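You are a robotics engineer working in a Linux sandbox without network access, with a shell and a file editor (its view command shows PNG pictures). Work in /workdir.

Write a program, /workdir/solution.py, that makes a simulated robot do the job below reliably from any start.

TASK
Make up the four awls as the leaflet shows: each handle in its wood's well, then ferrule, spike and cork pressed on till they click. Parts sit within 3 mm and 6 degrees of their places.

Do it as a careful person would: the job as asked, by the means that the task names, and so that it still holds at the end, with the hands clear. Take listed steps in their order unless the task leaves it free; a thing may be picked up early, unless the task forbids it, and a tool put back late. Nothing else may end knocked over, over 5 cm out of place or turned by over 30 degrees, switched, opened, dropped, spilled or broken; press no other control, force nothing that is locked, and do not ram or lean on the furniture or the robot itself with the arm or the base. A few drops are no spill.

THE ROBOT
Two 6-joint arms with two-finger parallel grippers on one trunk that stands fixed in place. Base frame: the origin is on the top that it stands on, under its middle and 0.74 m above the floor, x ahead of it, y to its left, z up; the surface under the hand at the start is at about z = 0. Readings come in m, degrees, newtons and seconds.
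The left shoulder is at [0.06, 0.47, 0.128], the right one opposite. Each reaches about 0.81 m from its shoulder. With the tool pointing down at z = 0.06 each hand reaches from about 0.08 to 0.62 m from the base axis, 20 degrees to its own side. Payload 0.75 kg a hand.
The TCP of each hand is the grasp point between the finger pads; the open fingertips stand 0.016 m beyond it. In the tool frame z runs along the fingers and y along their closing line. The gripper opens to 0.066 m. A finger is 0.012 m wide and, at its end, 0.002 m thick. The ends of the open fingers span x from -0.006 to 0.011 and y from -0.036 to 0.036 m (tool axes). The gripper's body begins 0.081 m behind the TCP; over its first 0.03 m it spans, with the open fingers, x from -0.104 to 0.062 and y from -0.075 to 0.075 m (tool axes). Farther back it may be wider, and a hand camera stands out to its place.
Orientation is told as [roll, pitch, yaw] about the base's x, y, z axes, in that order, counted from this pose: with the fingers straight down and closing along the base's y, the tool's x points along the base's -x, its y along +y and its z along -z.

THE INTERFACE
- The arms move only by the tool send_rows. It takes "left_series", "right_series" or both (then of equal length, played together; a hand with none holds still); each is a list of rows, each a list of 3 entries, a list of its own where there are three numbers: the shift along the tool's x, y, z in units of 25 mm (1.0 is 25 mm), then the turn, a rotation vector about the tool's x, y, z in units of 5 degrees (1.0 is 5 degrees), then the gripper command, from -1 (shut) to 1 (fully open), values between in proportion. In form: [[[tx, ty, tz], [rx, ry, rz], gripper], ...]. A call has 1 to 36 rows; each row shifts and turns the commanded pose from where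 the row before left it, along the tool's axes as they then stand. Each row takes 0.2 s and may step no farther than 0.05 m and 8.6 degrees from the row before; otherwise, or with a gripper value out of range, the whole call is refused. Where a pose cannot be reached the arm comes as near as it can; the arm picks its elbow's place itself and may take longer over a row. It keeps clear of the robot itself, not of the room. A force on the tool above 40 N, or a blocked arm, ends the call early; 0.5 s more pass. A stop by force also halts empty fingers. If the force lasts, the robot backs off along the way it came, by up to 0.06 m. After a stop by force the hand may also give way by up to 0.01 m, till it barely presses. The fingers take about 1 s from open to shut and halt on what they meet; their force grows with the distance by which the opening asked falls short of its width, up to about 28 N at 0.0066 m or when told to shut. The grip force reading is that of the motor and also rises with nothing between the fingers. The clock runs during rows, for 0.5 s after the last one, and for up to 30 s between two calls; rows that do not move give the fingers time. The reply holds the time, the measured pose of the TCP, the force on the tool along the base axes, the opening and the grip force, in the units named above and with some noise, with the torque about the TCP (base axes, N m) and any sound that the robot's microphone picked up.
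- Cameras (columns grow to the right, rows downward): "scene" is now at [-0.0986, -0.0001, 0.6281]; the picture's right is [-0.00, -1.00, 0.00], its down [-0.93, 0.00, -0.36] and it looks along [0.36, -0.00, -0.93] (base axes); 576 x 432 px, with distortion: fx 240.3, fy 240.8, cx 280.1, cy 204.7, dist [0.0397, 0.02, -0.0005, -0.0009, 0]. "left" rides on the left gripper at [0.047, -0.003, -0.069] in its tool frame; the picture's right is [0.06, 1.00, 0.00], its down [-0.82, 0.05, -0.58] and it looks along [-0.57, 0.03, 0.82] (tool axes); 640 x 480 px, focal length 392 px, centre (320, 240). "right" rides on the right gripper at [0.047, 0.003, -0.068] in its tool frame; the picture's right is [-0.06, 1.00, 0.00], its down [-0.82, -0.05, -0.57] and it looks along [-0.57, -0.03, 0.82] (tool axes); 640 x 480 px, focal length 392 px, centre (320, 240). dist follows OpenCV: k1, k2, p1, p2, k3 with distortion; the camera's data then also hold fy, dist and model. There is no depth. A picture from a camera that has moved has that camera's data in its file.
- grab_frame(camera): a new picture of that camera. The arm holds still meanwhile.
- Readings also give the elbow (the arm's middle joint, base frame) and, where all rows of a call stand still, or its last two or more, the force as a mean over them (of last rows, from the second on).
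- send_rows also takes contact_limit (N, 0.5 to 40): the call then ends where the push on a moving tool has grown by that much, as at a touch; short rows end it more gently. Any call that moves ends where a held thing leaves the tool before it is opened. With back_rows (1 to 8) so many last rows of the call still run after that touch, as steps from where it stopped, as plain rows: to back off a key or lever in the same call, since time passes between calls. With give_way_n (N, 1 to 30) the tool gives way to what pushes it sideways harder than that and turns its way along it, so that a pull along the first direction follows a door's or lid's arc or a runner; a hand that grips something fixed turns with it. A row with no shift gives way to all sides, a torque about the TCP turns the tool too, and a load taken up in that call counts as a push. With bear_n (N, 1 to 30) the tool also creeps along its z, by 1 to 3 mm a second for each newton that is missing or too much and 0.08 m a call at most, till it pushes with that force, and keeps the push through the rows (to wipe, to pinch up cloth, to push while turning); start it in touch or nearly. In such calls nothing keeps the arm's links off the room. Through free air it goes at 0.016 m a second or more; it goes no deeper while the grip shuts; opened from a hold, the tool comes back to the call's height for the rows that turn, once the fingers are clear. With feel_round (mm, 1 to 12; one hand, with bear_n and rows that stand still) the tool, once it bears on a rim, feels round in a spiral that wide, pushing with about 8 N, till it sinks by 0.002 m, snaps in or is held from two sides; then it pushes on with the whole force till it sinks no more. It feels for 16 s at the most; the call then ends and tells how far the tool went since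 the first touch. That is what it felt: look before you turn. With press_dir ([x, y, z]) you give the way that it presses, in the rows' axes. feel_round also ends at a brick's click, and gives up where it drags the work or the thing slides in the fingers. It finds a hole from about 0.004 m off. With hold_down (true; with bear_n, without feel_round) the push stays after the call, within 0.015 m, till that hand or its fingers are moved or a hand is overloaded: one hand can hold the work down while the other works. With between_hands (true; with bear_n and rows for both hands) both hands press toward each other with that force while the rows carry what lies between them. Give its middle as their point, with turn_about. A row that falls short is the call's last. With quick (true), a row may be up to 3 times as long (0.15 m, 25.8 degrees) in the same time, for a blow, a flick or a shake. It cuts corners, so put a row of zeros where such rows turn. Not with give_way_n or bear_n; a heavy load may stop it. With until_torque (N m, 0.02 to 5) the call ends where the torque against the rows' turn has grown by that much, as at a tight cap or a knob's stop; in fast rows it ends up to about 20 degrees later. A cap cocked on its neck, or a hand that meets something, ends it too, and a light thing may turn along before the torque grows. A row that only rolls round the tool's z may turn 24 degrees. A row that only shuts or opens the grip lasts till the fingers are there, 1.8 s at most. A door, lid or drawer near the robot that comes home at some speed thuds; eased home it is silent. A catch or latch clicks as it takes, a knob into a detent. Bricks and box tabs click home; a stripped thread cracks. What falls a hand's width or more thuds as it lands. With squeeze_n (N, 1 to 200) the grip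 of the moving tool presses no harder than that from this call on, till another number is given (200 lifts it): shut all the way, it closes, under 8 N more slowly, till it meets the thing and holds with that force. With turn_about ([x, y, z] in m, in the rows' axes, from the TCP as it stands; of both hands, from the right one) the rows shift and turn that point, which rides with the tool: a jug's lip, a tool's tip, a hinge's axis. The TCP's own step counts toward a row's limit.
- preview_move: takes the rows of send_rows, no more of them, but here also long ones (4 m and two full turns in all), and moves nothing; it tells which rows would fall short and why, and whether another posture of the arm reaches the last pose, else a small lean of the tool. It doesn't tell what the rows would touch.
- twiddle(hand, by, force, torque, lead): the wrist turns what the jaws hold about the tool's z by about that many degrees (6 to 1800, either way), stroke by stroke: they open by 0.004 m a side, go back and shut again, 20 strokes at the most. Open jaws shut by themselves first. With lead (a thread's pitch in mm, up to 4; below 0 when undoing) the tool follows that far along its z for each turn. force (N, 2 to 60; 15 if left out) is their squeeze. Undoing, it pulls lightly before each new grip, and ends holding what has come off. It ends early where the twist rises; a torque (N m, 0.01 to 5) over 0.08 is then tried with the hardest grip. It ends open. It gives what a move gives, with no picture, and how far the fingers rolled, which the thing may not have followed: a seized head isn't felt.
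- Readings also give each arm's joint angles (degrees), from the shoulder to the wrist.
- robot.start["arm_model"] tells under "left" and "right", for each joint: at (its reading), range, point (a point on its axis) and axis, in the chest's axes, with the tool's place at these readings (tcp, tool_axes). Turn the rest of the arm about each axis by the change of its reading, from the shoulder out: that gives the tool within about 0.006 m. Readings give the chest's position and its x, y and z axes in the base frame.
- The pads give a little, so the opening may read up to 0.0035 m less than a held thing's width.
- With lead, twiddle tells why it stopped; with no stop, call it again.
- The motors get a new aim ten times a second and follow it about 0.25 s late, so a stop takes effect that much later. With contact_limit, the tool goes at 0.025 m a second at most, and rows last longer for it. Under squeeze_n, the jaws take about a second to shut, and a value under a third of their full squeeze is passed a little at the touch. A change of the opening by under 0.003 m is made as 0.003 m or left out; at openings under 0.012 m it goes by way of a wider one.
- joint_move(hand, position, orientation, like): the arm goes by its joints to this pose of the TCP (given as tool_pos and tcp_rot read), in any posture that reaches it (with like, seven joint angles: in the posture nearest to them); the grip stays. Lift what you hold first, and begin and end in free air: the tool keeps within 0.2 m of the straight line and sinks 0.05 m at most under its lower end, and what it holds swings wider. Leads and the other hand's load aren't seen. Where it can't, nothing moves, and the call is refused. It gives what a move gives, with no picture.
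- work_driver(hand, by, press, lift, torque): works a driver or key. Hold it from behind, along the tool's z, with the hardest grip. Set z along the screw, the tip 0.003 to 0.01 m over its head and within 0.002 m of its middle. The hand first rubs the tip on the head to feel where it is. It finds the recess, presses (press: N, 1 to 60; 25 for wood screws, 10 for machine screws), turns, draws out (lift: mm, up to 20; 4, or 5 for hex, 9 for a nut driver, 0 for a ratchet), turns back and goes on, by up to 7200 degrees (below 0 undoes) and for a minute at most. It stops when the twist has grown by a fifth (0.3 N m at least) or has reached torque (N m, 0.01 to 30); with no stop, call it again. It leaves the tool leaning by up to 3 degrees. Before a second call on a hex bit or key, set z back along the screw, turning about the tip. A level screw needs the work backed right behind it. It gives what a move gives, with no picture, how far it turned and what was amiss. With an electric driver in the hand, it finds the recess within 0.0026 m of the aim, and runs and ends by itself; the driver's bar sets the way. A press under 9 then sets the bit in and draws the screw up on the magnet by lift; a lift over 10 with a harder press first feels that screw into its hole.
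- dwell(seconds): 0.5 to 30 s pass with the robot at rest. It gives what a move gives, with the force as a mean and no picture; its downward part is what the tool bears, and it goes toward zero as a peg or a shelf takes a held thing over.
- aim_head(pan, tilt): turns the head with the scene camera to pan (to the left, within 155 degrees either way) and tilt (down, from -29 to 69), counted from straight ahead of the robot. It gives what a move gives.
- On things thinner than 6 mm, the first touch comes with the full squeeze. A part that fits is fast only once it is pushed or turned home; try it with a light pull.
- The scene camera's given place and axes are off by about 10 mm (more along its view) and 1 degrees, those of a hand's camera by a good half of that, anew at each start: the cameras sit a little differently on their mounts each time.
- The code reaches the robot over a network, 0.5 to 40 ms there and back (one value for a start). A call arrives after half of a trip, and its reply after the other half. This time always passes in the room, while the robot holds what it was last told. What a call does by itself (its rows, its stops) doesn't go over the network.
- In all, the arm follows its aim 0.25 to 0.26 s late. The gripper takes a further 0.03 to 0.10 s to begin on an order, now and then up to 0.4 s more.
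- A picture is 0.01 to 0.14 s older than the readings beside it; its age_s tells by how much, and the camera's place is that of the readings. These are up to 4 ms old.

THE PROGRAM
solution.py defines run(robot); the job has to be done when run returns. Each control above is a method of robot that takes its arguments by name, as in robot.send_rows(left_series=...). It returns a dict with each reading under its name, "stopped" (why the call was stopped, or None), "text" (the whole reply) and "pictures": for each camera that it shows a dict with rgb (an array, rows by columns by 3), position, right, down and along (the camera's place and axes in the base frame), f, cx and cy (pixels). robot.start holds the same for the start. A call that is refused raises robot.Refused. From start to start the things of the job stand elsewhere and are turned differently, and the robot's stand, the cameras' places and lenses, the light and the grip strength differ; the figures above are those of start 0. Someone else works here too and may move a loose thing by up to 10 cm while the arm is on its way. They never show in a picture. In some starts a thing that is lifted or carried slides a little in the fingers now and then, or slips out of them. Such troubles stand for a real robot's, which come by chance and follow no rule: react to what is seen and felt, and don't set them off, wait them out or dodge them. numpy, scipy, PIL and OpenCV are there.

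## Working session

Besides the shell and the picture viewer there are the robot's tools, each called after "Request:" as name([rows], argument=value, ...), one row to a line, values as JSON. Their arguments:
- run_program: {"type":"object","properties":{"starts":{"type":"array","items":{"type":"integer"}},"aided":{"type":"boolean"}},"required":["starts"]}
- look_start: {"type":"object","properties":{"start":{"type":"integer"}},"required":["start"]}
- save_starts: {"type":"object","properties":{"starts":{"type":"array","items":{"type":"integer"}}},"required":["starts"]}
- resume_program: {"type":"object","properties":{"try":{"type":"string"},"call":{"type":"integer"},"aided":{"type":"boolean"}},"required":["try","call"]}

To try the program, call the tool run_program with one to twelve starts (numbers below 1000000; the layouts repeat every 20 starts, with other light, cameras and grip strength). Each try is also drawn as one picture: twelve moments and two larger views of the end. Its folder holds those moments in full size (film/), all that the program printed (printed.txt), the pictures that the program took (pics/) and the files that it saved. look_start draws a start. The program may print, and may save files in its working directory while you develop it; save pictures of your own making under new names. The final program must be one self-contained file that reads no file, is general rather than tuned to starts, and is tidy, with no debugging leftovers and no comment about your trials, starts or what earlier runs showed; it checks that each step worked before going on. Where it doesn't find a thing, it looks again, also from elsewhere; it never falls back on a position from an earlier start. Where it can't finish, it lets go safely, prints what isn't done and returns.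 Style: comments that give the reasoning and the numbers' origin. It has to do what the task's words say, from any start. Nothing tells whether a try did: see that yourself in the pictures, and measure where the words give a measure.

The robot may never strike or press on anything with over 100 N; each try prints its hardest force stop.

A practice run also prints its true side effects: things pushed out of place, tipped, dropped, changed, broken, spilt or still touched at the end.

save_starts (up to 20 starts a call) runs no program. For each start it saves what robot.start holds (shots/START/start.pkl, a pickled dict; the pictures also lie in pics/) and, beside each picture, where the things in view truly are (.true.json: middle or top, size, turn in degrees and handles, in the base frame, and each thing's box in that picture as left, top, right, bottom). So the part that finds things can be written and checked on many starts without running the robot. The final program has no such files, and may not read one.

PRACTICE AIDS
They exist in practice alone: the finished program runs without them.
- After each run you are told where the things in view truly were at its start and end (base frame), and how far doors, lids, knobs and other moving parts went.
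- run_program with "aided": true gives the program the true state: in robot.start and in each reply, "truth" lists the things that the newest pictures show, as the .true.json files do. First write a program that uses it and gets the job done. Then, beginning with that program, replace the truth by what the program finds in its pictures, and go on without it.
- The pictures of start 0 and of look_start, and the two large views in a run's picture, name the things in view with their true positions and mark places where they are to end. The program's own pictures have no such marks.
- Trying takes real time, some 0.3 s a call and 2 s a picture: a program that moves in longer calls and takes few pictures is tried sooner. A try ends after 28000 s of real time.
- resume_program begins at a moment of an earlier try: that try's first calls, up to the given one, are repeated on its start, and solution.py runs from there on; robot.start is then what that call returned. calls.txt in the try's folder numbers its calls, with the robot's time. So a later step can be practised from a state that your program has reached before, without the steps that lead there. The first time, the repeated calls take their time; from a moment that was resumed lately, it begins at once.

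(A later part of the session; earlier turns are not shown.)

View /workdir/v/m.png

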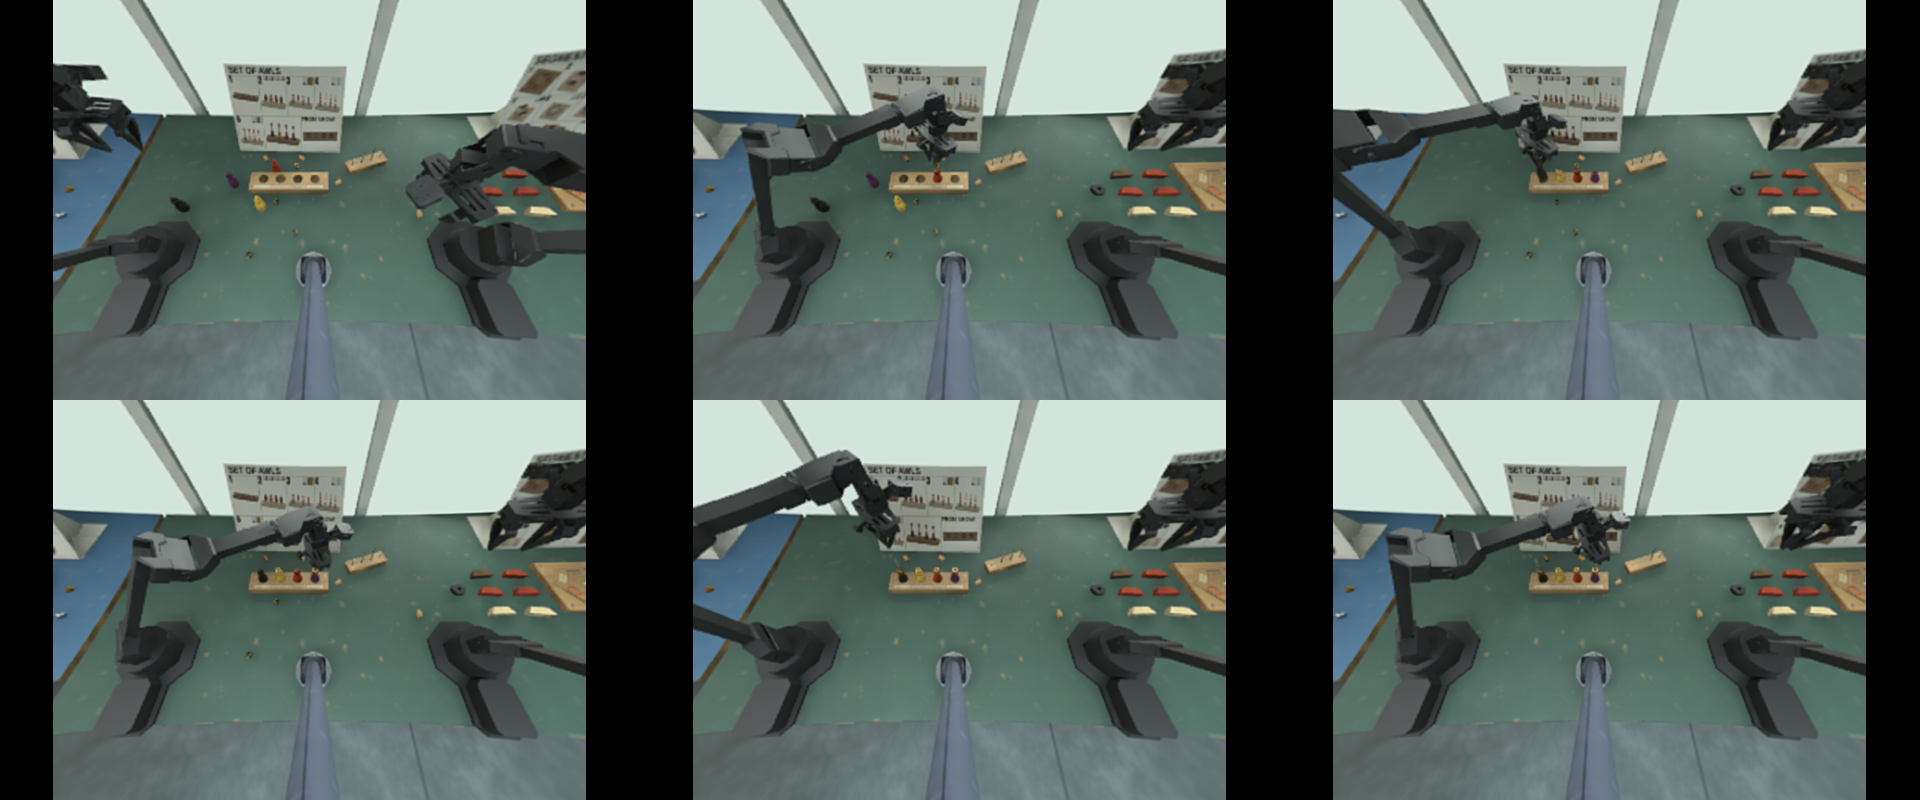

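View /workdir/v/a.png

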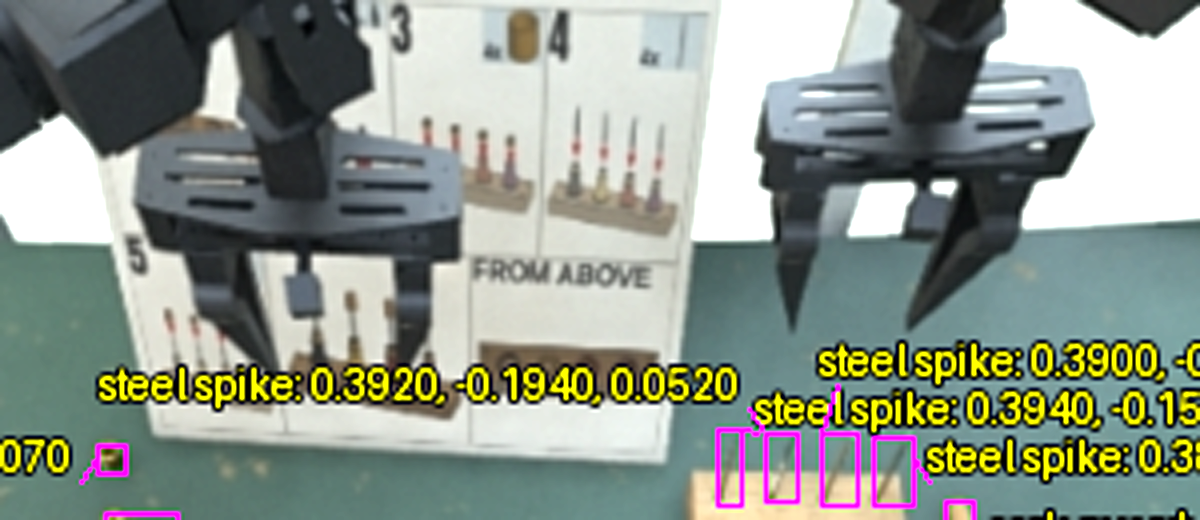

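```bash
cd /workdir; wc -l src/*.py; cat mk.sh; cat ed.py; cat src/a_geom.py src/b_chain.py
```

```text
    99 src/a_geom.py
    41 src/b_chain.py
   409 src/c_vision.py
   247 src/d_arm.py
   125 src/e_room.py
   266 src/f_find.py
   282 src/g_bench.py
   177 src/h_plan.py
   252 src/i_job.py
  1898 total
#!/bin/bash
cd /workdir && cat src/[a-i]_*.py devhook.py ${1:-e5.py} > solution.py && python -m py_compile solution.py
def sub(f,a,b,n=1):
    s=open(f).read(); assert s.count(a)>=1,(f,a); assert n!=1 or s.count(a)==1,(f,a,s.count(a)); open(f,'w').write(s.replace(a,b))
def between(f,a,b,new):
    s=open(f).read(); assert s.count(a)==1,(f,a,s.count(a)); i=s.index(a); j=s.index(b,i) if b else len(s); open(f,'w').write(s[:i]+new+s[j:])
A,B,C,D,E,F,G,H,I=['src/'+n for n in 'a_geom.py b_chain.py c_vision.py d_arm.py e_room.py f_find.py g_bench.py h_plan.py i_job.py'.split()]
from collections import namedtuple
from itertools import permutations

import cv2
import numpy as np
from scipy.ndimage import gaussian_filter1d
from scipy.spatial import ConvexHull
from scipy.spatial.transform import Rotation

MM = 1e-3
DEG = np.pi / 180
UP = np.array([0.0, 0.0, 1.0])
Y, Z = 1, 2


class Setback(Exception):
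    """A step did not go as meant; the caller looks again and tries anew."""


# ---------------------------------------------------------------- poses (4 x 4 matrices, or stacks of them)

def length(v):
    return np.linalg.norm(v, axis=-1)


def unit(v):
    return v / (length(v)[..., None] + 1e-12)


def turn(rotvec):
    return Rotation.from_rotvec(rotvec).as_matrix()


def about(axis, angle):
    """Turns about the y or z axis."""
    R = np.zeros(np.shape(angle) + (3, 3))
    i, j = (axis + 1) % 3, (axis + 2) % 3
    R[..., axis, axis] = 1
    R[..., i, i] = R[..., j, j] = np.cos(angle)
    R[..., j, i], R[..., i, j] = np.sin(angle), -np.sin(angle)
    return R


def pose(p=(0, 0, 0), R=np.eye(3)):
    T = np.zeros(np.broadcast_shapes(np.shape(p)[:-1], R.shape[:-2]) + (4, 4))
    T[..., :3, :3], T[..., :3, 3], T[..., 3, 3] = R, p, 1
    return T


def inverse(T):
    back = np.swapaxes(T[..., :3, :3], -1, -2)
    return pose(-(back @ T[..., :3, 3:])[..., 0], back)


def apply(T, points):
    moved = np.asarray(points, float) @ np.swapaxes(T[..., :3, :3], -1, -2)
    return moved + (T[..., None, :3, 3] if T.ndim > 2 and np.ndim(points) > 1 else T[..., :3, 3])


def shifted(T, d):
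    return pose(T[..., :3, 3] + d, T[..., :3, :3])


def nudged(T, twist):
    """T shifted by twist[:3] and turned about its own origin by twist[3:]."""
    return pose(T[:3, 3] + twist[:3], turn(twist[3:]) @ T[:3, :3])


def twist_to(A, B):
    """The twist with nudged(A, twist) == B."""
    return np.r_[B[:3, 3] - A[:3, 3], Rotation.from_matrix(B[:3, :3] @ A[:3, :3].T).as_rotvec()]


def angle_between(a, b):
    return np.arctan2(length(np.cross(a, b)), np.sum(a * b, -1))


def rotation_onto(a, b):
    """The least turn that takes the direction a to b."""
    return turn(unit(np.cross(a, b)) * angle_between(a, b))


def nearest_rotation(M):
    u, _, vt = np.linalg.svd(M)
    return u @ vt


def heading(azimuth):
    return about(Z, azimuth)[..., 0]


def azimuth_of(v):
    return np.arctan2(v[..., 1], v[..., 0])


def attitude(azimuth, lean):
    """Tool axes with a level closing line. The camera looks toward the azimuth; a positive lean
    swings the fingers that way too, so that the camera hangs under the hand."""
    return about(Z, azimuth) @ about(Y, np.pi - np.asarray(lean))


# ---------------------------------------------------------------- kinematics

class Chain:
    """One arm, with the lengths of the robot's own model. Its angles are: the bearing of the arm,
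    the upper arm's tilt from upright, the elbow's bend, and the wrist's roll, pitch and roll."""

    def __init__(self, model, chest):
        shoulder, elbow, wrist, tcp = np.array([*np.array(model["point"])[[1, 3, 5]], model["tcp"]]) + chest
        self.shoulder = shoulder
        self.upper, self.fore, self.hand = length(elbow - shoulder), length(wrist - elbow), length(tcp - wrist)

    def frames(self, q):
        """The frames that follow each joint, and the places of the elbow and the wrist."""
        frames = [about(Z, q[..., 0])]
        for k, axis in enumerate((Y, Y, Z, Y, Z), 1):
            frames.append(frames[-1] @ about(axis, q[..., k]))
        elbow = self.shoulder + self.upper * frames[1][..., 2]
        return frames, elbow, elbow + self.fore * frames[2][..., 2]

    def forward(self, q):
        frames, _, wrist = self.frames(q)
        return pose(wrist + self.hand * frames[5][..., 2], frames[5])

    def jacobian(self, q, point):
        """The shift of a point that rides with the tool, and the tool's turn, per joint angle."""
        frames, elbow, wrist = self.frames(q)
        axes = np.array([frame[:, axis] for frame, axis in zip(frames, (Z, Y, Y, Z, Y, Z))])
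        places = np.array([self.shoulder, self.shoulder, elbow, wrist, wrist, wrist])
        return np.vstack([np.cross(axes, point - places).T, axes.T])

    def solve(self, T):
        """The angles for a tool pose, elbow up and wrist pitched down. Out of reach, the elbow is straight."""
        to_wrist = T[..., :3, 3] - self.hand * T[..., :3, 2] - self.shoulder
        bend = np.arccos(np.clip((length(to_wrist) ** 2 - self.upper ** 2 - self.fore ** 2) / (2 * self.upper * self.fore), -1, 1))
        tilt = angle_between(to_wrist, UP) - np.arctan2(self.fore * np.sin(bend), self.upper + self.fore * np.cos(bend))
        bearing = azimuth_of(to_wrist)
        R = np.swapaxes(about(Z, bearing) @ about(Y, tilt + bend), -1, -2) @ T[..., :3, :3]
        return np.stack([bearing, tilt, bend, azimuth_of(R[..., 2]), np.arccos(np.clip(R[..., 2, 2], -1, 1)),
                         np.arctan2(R[..., 2, 1], -R[..., 2, 0])], -1)
```

```bash
cd /workdir; cat src/c_vision.py
```

```text
# ---------------------------------------------------------------- shapes

def segment(a, b, count, lo=0.05, hi=0.95):
    """Points along a line, and its direction at each."""
    a, b = np.array(a, float), np.array(b, float)
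    return a + np.linspace(lo, hi, count)[:, None] * (b - a), np.tile(unit(b - a), (count, 1))


def circle(centre, radius, count):
    a = (np.arange(count) + 0.5) * 2 * np.pi / count
    return centre + radius * np.c_[np.cos(a), np.sin(a), 0 * a], np.c_[-np.sin(a), np.cos(a), 0 * a]


class Convex:
    """A convex solid that can hide things and be run into."""

    def __init__(self, corners):
        self.corners = np.asarray(corners, float)
        self.planes = np.unique(ConvexHull(corners).equations.round(7), axis=0)

    def distance(self, points):
        """Exact before a face, too small off an edge, and so on the safe side."""
        return np.max([points @ plane[:3] + plane[3] for plane in self.planes], axis=0)

    def hides(self, eye, points):
        start = self.planes[:, :3] @ eye + self.planes[:, 3]
        rate = (points - eye) @ self.planes[:, :3].T
        t = -start / np.where(np.abs(rate) < 1e-12, 1e-12, rate)
        enter = np.where(rate < 0, t, 0).max(1)
        return np.maximum(enter, 0) < np.minimum(np.where(rate >= 0, t, 1).min(1), 0.995)


class Turned:
    """A part that is round about its z. The profile lists (radius, z) in mm from the middle of
    the foot outward, up and back in; a third entry marks a sharp edge that shows as a line."""

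    def __init__(self, profile):
        self.profile = np.array([p[:2] for p in profile]) * MM
        self.sharp = [i for i, p in enumerate(profile) if len(p) > 2]
        self.radius, self.height = self.profile.max(0)
        step = np.roll(self.profile, -1, 0) - self.profile
        self.normals = unit(np.c_[step[:, 1], -step[:, 0]])
        self.spacing = 0.9 * MM if self.radius < 10 * MM else 1.3 * MM
        at, normal = [], []
        for i, length in enumerate(np.linalg.norm(step, axis=1)):
            if self.normals[i, 0] > 0.05:
                count = max(1, round(length / self.spacing))
                at += [self.profile[i] + step[i] * (k + 0.5) / count for k in range(count)]
                normal += [self.normals[i]] * count
        self.flank, self.flank_normals = np.array(at), np.array(normal)
        rings = np.array([circle([0, 0, z], r, 14)[0] for r, z in self.profile])
        self.pieces = [np.vstack(rings[i:i + 2]) for i in np.flatnonzero(self.normals[:, 0] > 0.05)]
        # The section as a picture, 0.1 mm a cell, for testing lines of sight.
        self.section = np.zeros((int(self.height * 1e4) + 4, int(self.radius * 1e4) + 4), np.uint8)
        cv2.fillPoly(self.section, [np.round(self.profile * 1e4 + [0, 1]).astype(np.int32)], 1)
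        self.section = cv2.erode(self.section, np.ones((3, 3), np.uint8))

    def outline(self, eye):
        """Edge points as seen from the eye: places, normals of their planes of sight (outward),
        and the colour step expected across them (none: anything may lie behind)."""
        reach, bearing = np.hypot(eye[0], eye[1]), np.arctan2(eye[1], eye[0])
        (r, z), (nr, nz) = self.flank.T, self.flank_normals.T
        cos = (r - nz * (eye[2] - z) / nr) / reach
        points, normals = [], []
        for side in (1, -1):
            a = bearing + side * np.arccos(np.clip(cos, -1, 1))
            points.append(np.c_[r * np.cos(a), r * np.sin(a), z][np.abs(cos) < 1])
            normals.append(np.c_[nr * np.cos(a), nr * np.sin(a), nz][np.abs(cos) < 1])
        for i, (r, z) in enumerate(self.profile):
            if r < 0.5 * MM:
                continue
            ring, along = circle([0, 0, z], r, max(12, int(2 * np.pi * r / self.spacing)))
            faces = [np.c_[ring[:, :2] / r * n[0], np.full(len(ring), n[1])] for n in self.normals[[i - 1, i]]]
            seen = [((eye - ring) * n).sum(1) > 0 for n in faces]
            keep = seen[0] | seen[1] if i in self.sharp else seen[0] ^ seen[1]
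            normal = unit(np.cross(ring - eye, along))
            normal *= np.sign((normal * (faces[0] + faces[1])).sum(1))[:, None]
            points.append(ring[keep])
            normals.append(normal[keep])
        points, normals = np.vstack(points), np.vstack(normals)
        keep = ~self.hides(eye, points + 0.15 * MM * normals)
        return points[keep], normals[keep], np.zeros((keep.sum(), 3))

    def hides(self, eye, points):
        ray = points - eye
        flat = (ray[:, :2] ** 2).sum(1) + 1e-12
        nearest = -(ray[:, :2] @ eye[:2]) / flat
        half = np.sqrt(np.maximum(self.radius ** 2 - eye[:2] @ eye[:2] + nearest ** 2 * flat, 0) / flat)
        ends = np.sort((np.array([0, self.height]) - eye[2]) / (ray[:, 2:] + 1e-12), axis=1)
        lo = np.maximum(np.maximum(nearest - half, ends[:, 0]), 0)
        hi = np.minimum(np.minimum(nearest + half, ends[:, 1]), 0.996)
        near = np.flatnonzero(hi > lo)
        t = lo[near, None] + (hi - lo)[near, None] * np.linspace(0, 1, 40)
        x = eye + t[..., None] * ray[near, None]
        row = np.clip(np.round(x[..., 2] * 1e4 + 1).astype(int), 0, self.section.shape[0] - 1)
        col = np.clip(np.round(np.hypot(x[..., 0], x[..., 1]) * 1e4).astype(int), 0, self.section.shape[1] - 1)
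        hidden = np.zeros(len(points), bool)
        hidden[near] = self.section[row, col].any(1)
        return hidden


class Compound:
    """A shape made of convex solids."""

    def __init__(self, solids):
        self.solids, self.pieces = solids, [solid.corners for solid in solids]

    def hides(self, eye, points):
        return np.any([solid.hides(eye, points) for solid in self.solids], axis=0)


class Edged(Compound):
    """A shape with fixed edges. Each runs so that, seen from outside, the colour step given with
    it (red, green, blue) is met on crossing it from left to right."""

    def __init__(self, edges, solids):
        super().__init__(solids)
        self.points, self.along = (np.vstack([e[0][k] for e in edges]) for k in (0, 1))
        self.steps = np.vstack([np.tile(unit(np.array(e[1], float)), (len(e[0][0]), 1)) for e in edges])

    def outline(self, eye):
        return self.points, unit(np.cross(self.points - eye, self.along)), self.steps


def box_corners(lo, hi):
    return np.array([[x, y, z] for x in (lo[0], hi[0]) for y in (lo[1], hi[1]) for z in (lo[2], hi[2])])


def rectangle(lo, hi, z, spacing):
    corners = [(lo[0], lo[1], z), (hi[0], lo[1], z), (hi[0], hi[1], z), (lo[0], hi[1], z)]
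    return [segment(a, b, max(3, int(np.linalg.norm(np.subtract(a, b)) / spacing)), 0.08, 0.92)
            for a, b in zip(corners, corners[1:] + corners[:1])]


# The rack, measured in pictures. Its origin is on its top, in the middle of the row of wells; x
# points away from the labels.
RACK_HEIGHT = 0.0322
RACK_LO, RACK_HI = np.array([-0.046, -0.1446]), np.array([0.0295, 0.1446])
WELLS = np.array([[0, y, 0] for y in (0.096, 0.032, -0.032, -0.096)])
LABEL_AT, LABEL_HALF = np.array([-0.034, 0]), np.array([0.00653, 0.02903])


def rack_shape():
    edges = [(side, (-1, -0.3, 0)) for side in rectangle(RACK_LO, RACK_HI, 0, 0.005)[:3]]
    for well in WELLS:
        middle = well[:2] + LABEL_AT
        edges += [(side, (0, -0.3, -1)) for side in rectangle(middle - LABEL_HALF, middle + LABEL_HALF, 0.0002, 0.003)]
        edges.append((circle(well, 0.01875, 32), (1, 1, 0.5)))
    return Edged(edges, [Convex(box_corners([*RACK_LO, -RACK_HEIGHT], [*RACK_HI, -0.0005]))])


def finger_shape(opening):
    """Both fingers in the tool's frame. The corners (mm, y from the pad) were triangulated in the
    hand cameras' pictures: the fingers meet at their tips and spread behind them."""
    near, far, outer = (9.0, 0.04, 16.1), (-0.9, -0.11, 15.8), (9.0, 1.57, 16.1)
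    far_back, outer_back = (-18.1, 4.74, -31.0), (15.8, 16.5, -18.0)
    tip = [near, far, outer, (-0.9, 1.6, 15.8), (-25, 6.7, -50), (-25, 28, -50), (22.2, 6.7, -50), (22.2, 30.5, -50)]
    root = box_corners((-27, 8, -81), (24, 45, -42))
    edges, solids = [], []
    for side in (1, -1):
        def place(p):
            return ((np.array(p) + [-1.0, 0, 0.4]) * MM + [0, opening / 2, 0]) * [1, side, 1]
        for a, b, count, lo, hi in ((near, far, 10, 0.1, 0.9), (far, far_back, 30, 0.03, 1), (outer_back, outer, 30, 0, 0.97)):
            points, along = segment(place(a), place(b), count, lo, hi)
            edges.append(((points, along * side), (1, 1, 1)))
        solids += [Convex(place(tip)), Convex(place(root))]
    return Edged(edges, solids)


RACK = rack_shape()

# The loose block that the spikes stand in, and the leaflet's folded card, measured like the rack.
# The block's origin is under its middle; the leaflet's is in the middle of its front foot.
BLOCK_HALF, BLOCK_HEIGHT = np.array([0.025, 0.08]), 0.028
BLOCK_HOLES = np.array([[0, y, 0.006] for y in (0.06, 0.02, -0.02, -0.06)])
BLOCK = Edged([(side, (-1, -0.3, 0)) for side in rectangle(-BLOCK_HALF, BLOCK_HALF, BLOCK_HEIGHT, 0.003)],
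              [Convex(box_corners([*-BLOCK_HALF, 0], [*BLOCK_HALF, BLOCK_HEIGHT - 0.0005]))])
LEAFLET = Edged([(segment(a, b, count), (-1, 0, 0)) for a, b, count in (((0.02, 0.2, 0.062), (0, 0.2, 0.007), 20),
                                                                        ((0, 0.2, 0.007), (0, -0.2, 0.007), 50),
                                                                        ((0, -0.2, 0.007), (0.02, -0.2, 0.062), 20))],
                [Convex([(x, y, z) for x, z in ((-0.006, 0), (0.0965, 0.28), (0.2, 0)) for y in (-0.22, 0.22)])])
# The window behind the leaflet, and the neighbours' leaflets to either side. The origin is under the
# leaflet's front foot, in line with the rack.
WALLS = Compound([Convex(box_corners(*ends)) for ends in (((0.21, -1, -0.1), (0.6, 1, 1)), ((-0.1, 0.7, 0), (0.3, 1, 0.3)),
                                                          ((-0.1, -1, 0), (0.3, -0.7, 0.3)))])

# The parts' profiles were fitted to their outlines in close pictures.
HANDLE = Turned([(0, 0), (12.5, 0), (15.7, 1.6), (16.9, 6), (17, 20), (17, 29), (16.4, 34), (12.8, 44), (10, 53),
                 (10.2, 57), (11.4, 62), (11.1, 64), (10.6, 66), (6.25, 66), (6.25, 79), (5.5, 80), (3.5, 80),
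                 (2.65, 79, "sharp"), (2.65, 56), (0, 56)])
FERRULE = Turned([(7.1, 0), (8.05, 0), (8.42, 0.3), (8.42, 13.7), (8.05, 14), (7.1, 14), (6.7, 13.5), (6.6, 0.5)])
SPIKE = Turned([(0, 0), (2, 0), (2.5, 0.5), (2.5, 66), (1.9, 78), (0.4, 92), (0, 92)])
CORK = Turned([(0, 15), (2.7, 15), (2.7, 1.2), (3.8, 0, "sharp"), (8.1, 0, "sharp"), (8.7, 1.2), (7.5, 22.7), (6.7, 24), (0, 24)])


# ---------------------------------------------------------------- pictures and fitting

class Body:
    """A shape at a pose. With a parent, the pose is in the parent's frame and rides along."""

    def __init__(self, shape, T, parent=None):
        self.shape, self.T, self.parent = shape, T, parent

    @property
    def world(self):
        return self.T if self.parent is None else self.parent.world @ self.T

    @world.setter
    def world(self, T):
        self.T = T if self.parent is None else inverse(self.parent.world) @ T

    def rides_on(self, other):
        return self is other or (self.parent is not None and self.parent.rides_on(other))

    def hides(self, eye, points):
        back = inverse(self.world)
        return self.shape.hides(apply(back, eye), apply(back, points))


def camera_pose(shot):
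    return pose(shot["position"], nearest_rotation(np.transpose([shot["right"], shot["down"], shot["along"]])))


class Picture:
    """A picture, freed of lens distortion, and the body that is its camera."""

    def __init__(self, shot, camera):
        self.camera, self.f = camera, shot["f"]
        self.centre = np.array([shot["cx"], shot["cy"]]) - 0.5  # pixel middles have whole numbers
        rgb = np.ascontiguousarray(shot["rgb"])
        if "dist" in shot:
            lens, plain = (np.array([[self.f, 0, self.centre[0]], [0, fy, self.centre[1]], [0, 0, 1]])
                           for fy in (shot["fy"], self.f))
            rgb = cv2.undistort(rgb, lens, np.asarray(shot["dist"], float), None, plain)
        self.rgb = rgb.astype(np.float32)
        self.size = np.array(rgb.shape[1::-1])

    @property
    def eye(self):
        return self.camera.world[:3, 3]

    def project(self, points):
        """Pixels and depths of points in the world."""
        x = apply(inverse(self.camera.world), points)
        return x[..., :2] / np.maximum(x[..., 2:], 1e-3) * self.f + self.centre, x[..., 2]

    def rays(self, pixels):
        xy = (np.asarray(pixels, float) - self.centre) / self.f
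        return np.concatenate([xy, np.ones_like(xy[..., :1])], -1) @ self.camera.world[:3, :3].T

    def on_level(self, pixels, z):
        rays = self.rays(pixels)
        return self.eye + rays * (z - self.eye[2]) / rays[..., 2:]

    def inside(self, pixels, border=4):
        return ((pixels > border) & (pixels < self.size - 1 - border)).all(-1)

    def sample(self, pixels, image=None):
        pixels = pixels.astype(np.float32)
        return cv2.remap(self.rgb if image is None else image, pixels[..., 0], pixels[..., 1],
                         cv2.INTER_LINEAR, borderMode=cv2.BORDER_REPLICATE)

    def silhouette(self, shape, T, corner, size):
        """A mask of the shape at this pose, in a window of the picture."""
        mask = np.zeros(size[::-1], np.uint8)
        for piece in shape.pieces:
            pixels = np.round((self.project(apply(T, piece))[0] - corner) * 16).astype(np.int32)
            cv2.fillConvexPoly(mask, cv2.convexHull(pixels), 1, shift=4)
        return mask

    def outline(self, body, blockers):
        """The body's edge points in view: world places, pixels, normals in the picture, the pixels
        that each moves along its normal for a shift in the world, and the colour steps."""
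        T = body.world
        points, normals, steps = body.shape.outline(apply(inverse(T), self.eye))
        points, normals = apply(T, points), normals @ T[:3, :3].T
        pixels, depth = self.project(points)
        keep = self.inside(pixels) & (depth > 0.02)
        for other in blockers:
            if other is not body and keep.any():
                # An edge within 2 pixels of something nearer is as good as hidden.
                aside = normals[keep] * (2 * depth[keep, None] / self.f)
                keep[keep] = ~(other.hides(self.eye, points[keep] + aside) | other.hides(self.eye, points[keep] - aside))
        flat = (normals @ self.camera.world[:3, :3])[:, :2]
        gain = normals * (self.f / (np.maximum(depth, 1e-3) * (np.linalg.norm(flat, axis=1) + 1e-9)))[:, None]
        return points[keep], pixels[keep], unit(flat)[keep], gain[keep], steps[keep]

    def edges(self, pixels, normals, steps, reach):
        """How far along each normal the edge lies, and its contrast against the local brightness."""
        s = np.arange(-2 * round(reach) - 5, 2 * round(reach) + 6) / 2
        line = pixels[:, None] + s[:, None] * normals[:, None]
        along = np.c_[-normals[:, 1], normals[:, 0]][:, None]
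        cut = sum(self.sample(line + k * along) for k in (-1, 0, 1)) / 3
        slope = 2 * gaussian_filter1d(cut, 1.4, axis=1, order=1)
        known = steps.any(1)[:, None]
        rise = np.where(known, np.einsum("nkc,nc->nk", slope, steps), np.linalg.norm(slope, axis=2))
        contrast = rise / (gaussian_filter1d(cut.mean(2), 4, axis=1) + 20)
        peak = (rise[:, 4:-4] >= rise[:, 3:-5]) & (rise[:, 4:-4] > rise[:, 5:-3])
        # Beyond a clear contrast, nearness counts for more than strength.
        merit = np.where(peak, np.tanh(contrast[:, 4:-4] / 0.12), 0) * np.exp(-0.5 * (s[4:-4] / (0.8 * reach)) ** 2)
        k, i = merit.argmax(1) + 4, np.arange(len(pixels))
        a, b, c = rise[i, k - 1], rise[i, k], rise[i, k + 1]
        offset = s[k] + 0.5 * np.clip(0.5 * (a - c) / np.minimum(a - 2 * b + c, -1e-6), -1, 1)
        return offset, np.where(merit.max(1) > 0, contrast[i, k], 0)

    def gradients(self, blur):
        smooth = np.log(cv2.GaussianBlur(self.rgb, (0, 0), blur) + 20)
        return np.stack([cv2.Sobel(smooth, cv2.CV_32F, *d) / 8 for d in ((1, 0), (0, 1))], 2) * blur

    def search(self, body, blockers, reach, variants=(None,), blur=1.5):
        """Slides the body's outline over the picture, for each of some poses of it. Returns the
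        best score (0 to 1) and the world pose that goes with it."""
        field, kept, best = self.gradients(blur), body.T, (-1.0, body.world)
        stride = max(1, int(blur))
        grid = np.arange(-(int(reach) // stride), int(reach) // stride + 1) * stride
        shifts = np.stack(np.meshgrid(grid, grid), -1).reshape(-1, 2)
        for variant in variants:
            if variant is not None:
                body.world = variant
            points, pixels, normals, _, steps = self.outline(body, blockers)
            if len(points) >= 12:
                pick = np.linspace(0, len(points) - 1, min(len(points), 120)).astype(int)
                at = np.clip(np.round(pixels[pick]).astype(int) + shifts[:, None], 0, self.size - 1)
                slope = field[at[..., 1], at[..., 0]]
                nx, ny = normals[pick].T[:, :, None].astype(np.float32)
                across = slope[..., 0, :] * nx + slope[..., 1, :] * ny
                if steps.any():
                    rise = (across * steps[pick].astype(np.float32)).sum(2)
                else:
                    lengthwise = slope[..., 1, :] * nx - slope[..., 0, :] * ny
                    rise = np.linalg.norm(across, axis=2) - np.linalg.norm(lengthwise, axis=2)
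                score = np.tanh(rise / 0.08).mean(1) * (1 - 0.15 * (shifts ** 2).sum(1) / (reach ** 2 + 1))
                if score.max() > best[0]:
                    middle, depth = self.project(points.mean(0))
                    moved = (self.rays(middle + shifts[score.argmax()]) - self.rays(middle)) * depth
                    best = score.max(), shifted(body.world, moved)
            body.T = kept
        return best


def carry(offset):
    """Turns a twist about one point into the same motion about a point that lies offset from it."""
    A = np.eye(6)
    A[:3, 3:] = np.cross(np.eye(3), offset).T
    return A


def spread(shift, tilt, axes=np.eye(3), pivot=np.zeros(3)):
    """Inverse covariance of a body's twist, from standard deviations (mm, degrees) along these axes
    that hold for a pivot, given as an offset from the body's origin."""
    info = np.zeros((6, 6))
    info[:3, :3] = axes @ np.diag(1 / (np.broadcast_to(shift, 3) * MM) ** 2) @ axes.T
    info[3:, 3:] = axes @ np.diag(1 / (np.broadcast_to(tilt, 3) * DEG) ** 2) @ axes.T
    return carry(pivot).T @ info @ carry(pivot)


# Of an outline's points: the share and the number that lie on an edge, and how exactly (0 to 1).
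Quality = namedtuple("Quality", "share count closeness")


def fit(views, free, blockers, reaches=(6, 4, 3, 2, 2)):
    """Moves bodies until their outlines lie on the edges in the pictures.

    views: (picture, body) pairs. free: (body, expected world pose, inverse covariance) for each
    body that may move, hands included. Returns the quality of each view, and the covariance of all the twists."""
    bodies = [body for body, _, _ in free]
    expected = [T if body.parent is None else inverse(body.parent.world) @ T for body, T, _ in free]
    size = 6 * len(free)
    swell = np.zeros(len(views))  # blur and gloss make an outline look a little fat or thin
    for reach in reaches:
        prior = np.diag(np.r_[np.zeros(size), np.full(len(views), 1 / 0.2 ** 2)])
        pull = np.r_[np.zeros(size), -swell]
        for k, (body, _, info) in enumerate(free):
            prior[6 * k:6 * k + 6, 6 * k:6 * k + 6] = info
            goal = expected[k] if body.parent is None else body.parent.world @ expected[k]
            pull[6 * k:6 * k + 6] = twist_to(body.world, goal)
        rows, misses, weights, quality = [np.zeros((0, len(pull)))], [[]], [[]], []
        for v, (picture, body) in enumerate(views):
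            points, pixels, normals, gain, steps = picture.outline(body, blockers)
            if len(points) < 6:
                quality.append(Quality(0.0, 0, 0.0))
                continue
            miss, contrast = picture.edges(pixels + swell[v] * normals, normals, steps, reach)
            J = np.zeros((len(points), len(pull)))
            J[:, size + v] = 1
            for k, mover in enumerate(bodies):
                sign = int(body.rides_on(mover)) - int(picture.camera.rides_on(mover))
                if sign:
                    J[:, 6 * k:6 * k + 6] = sign * np.c_[gain, np.cross(points - mover.world[:3, 3], gain)]
            found = (contrast > 0.025) & (np.abs(miss) < 1.0)
            quality.append(Quality(found.mean(), found.sum(), (found * np.exp(-(miss / 0.7) ** 2)).mean()))
            rows.append(J)
            misses.append(miss)
            # Neighbouring points err alike, so a view counts as some 50 of 0.35 pixel at most.
            weights.append(np.clip((contrast - 0.015) / 0.05, 0, 1) * min(1, 50 / len(points)) / 0.35 ** 2)
        J, miss, weight = np.vstack(rows), np.concatenate(misses), np.concatenate(weights)
        step = np.zeros(len(pull))
        for width in reach * np.array([1.0, 0.6, 0.4, 0.25, 0.25]):
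            w = weight / (1 + ((miss - J @ step) / width) ** 2) ** 2
            normal = prior + J.T @ (J * w[:, None])
            step = np.linalg.solve(normal, prior @ pull + J.T @ (w * miss))
        moved = [nudged(body.world, step[6 * k:6 * k + 6]) for k, body in enumerate(bodies)]
        moved = [T if body.parent is None else inverse(body.parent.world) @ T for body, T in zip(bodies, moved)]
        for body, T in zip(bodies, moved):
            body.T = T
        swell += step[size:]
    return quality, np.linalg.inv(normal)[:size, :size]
```

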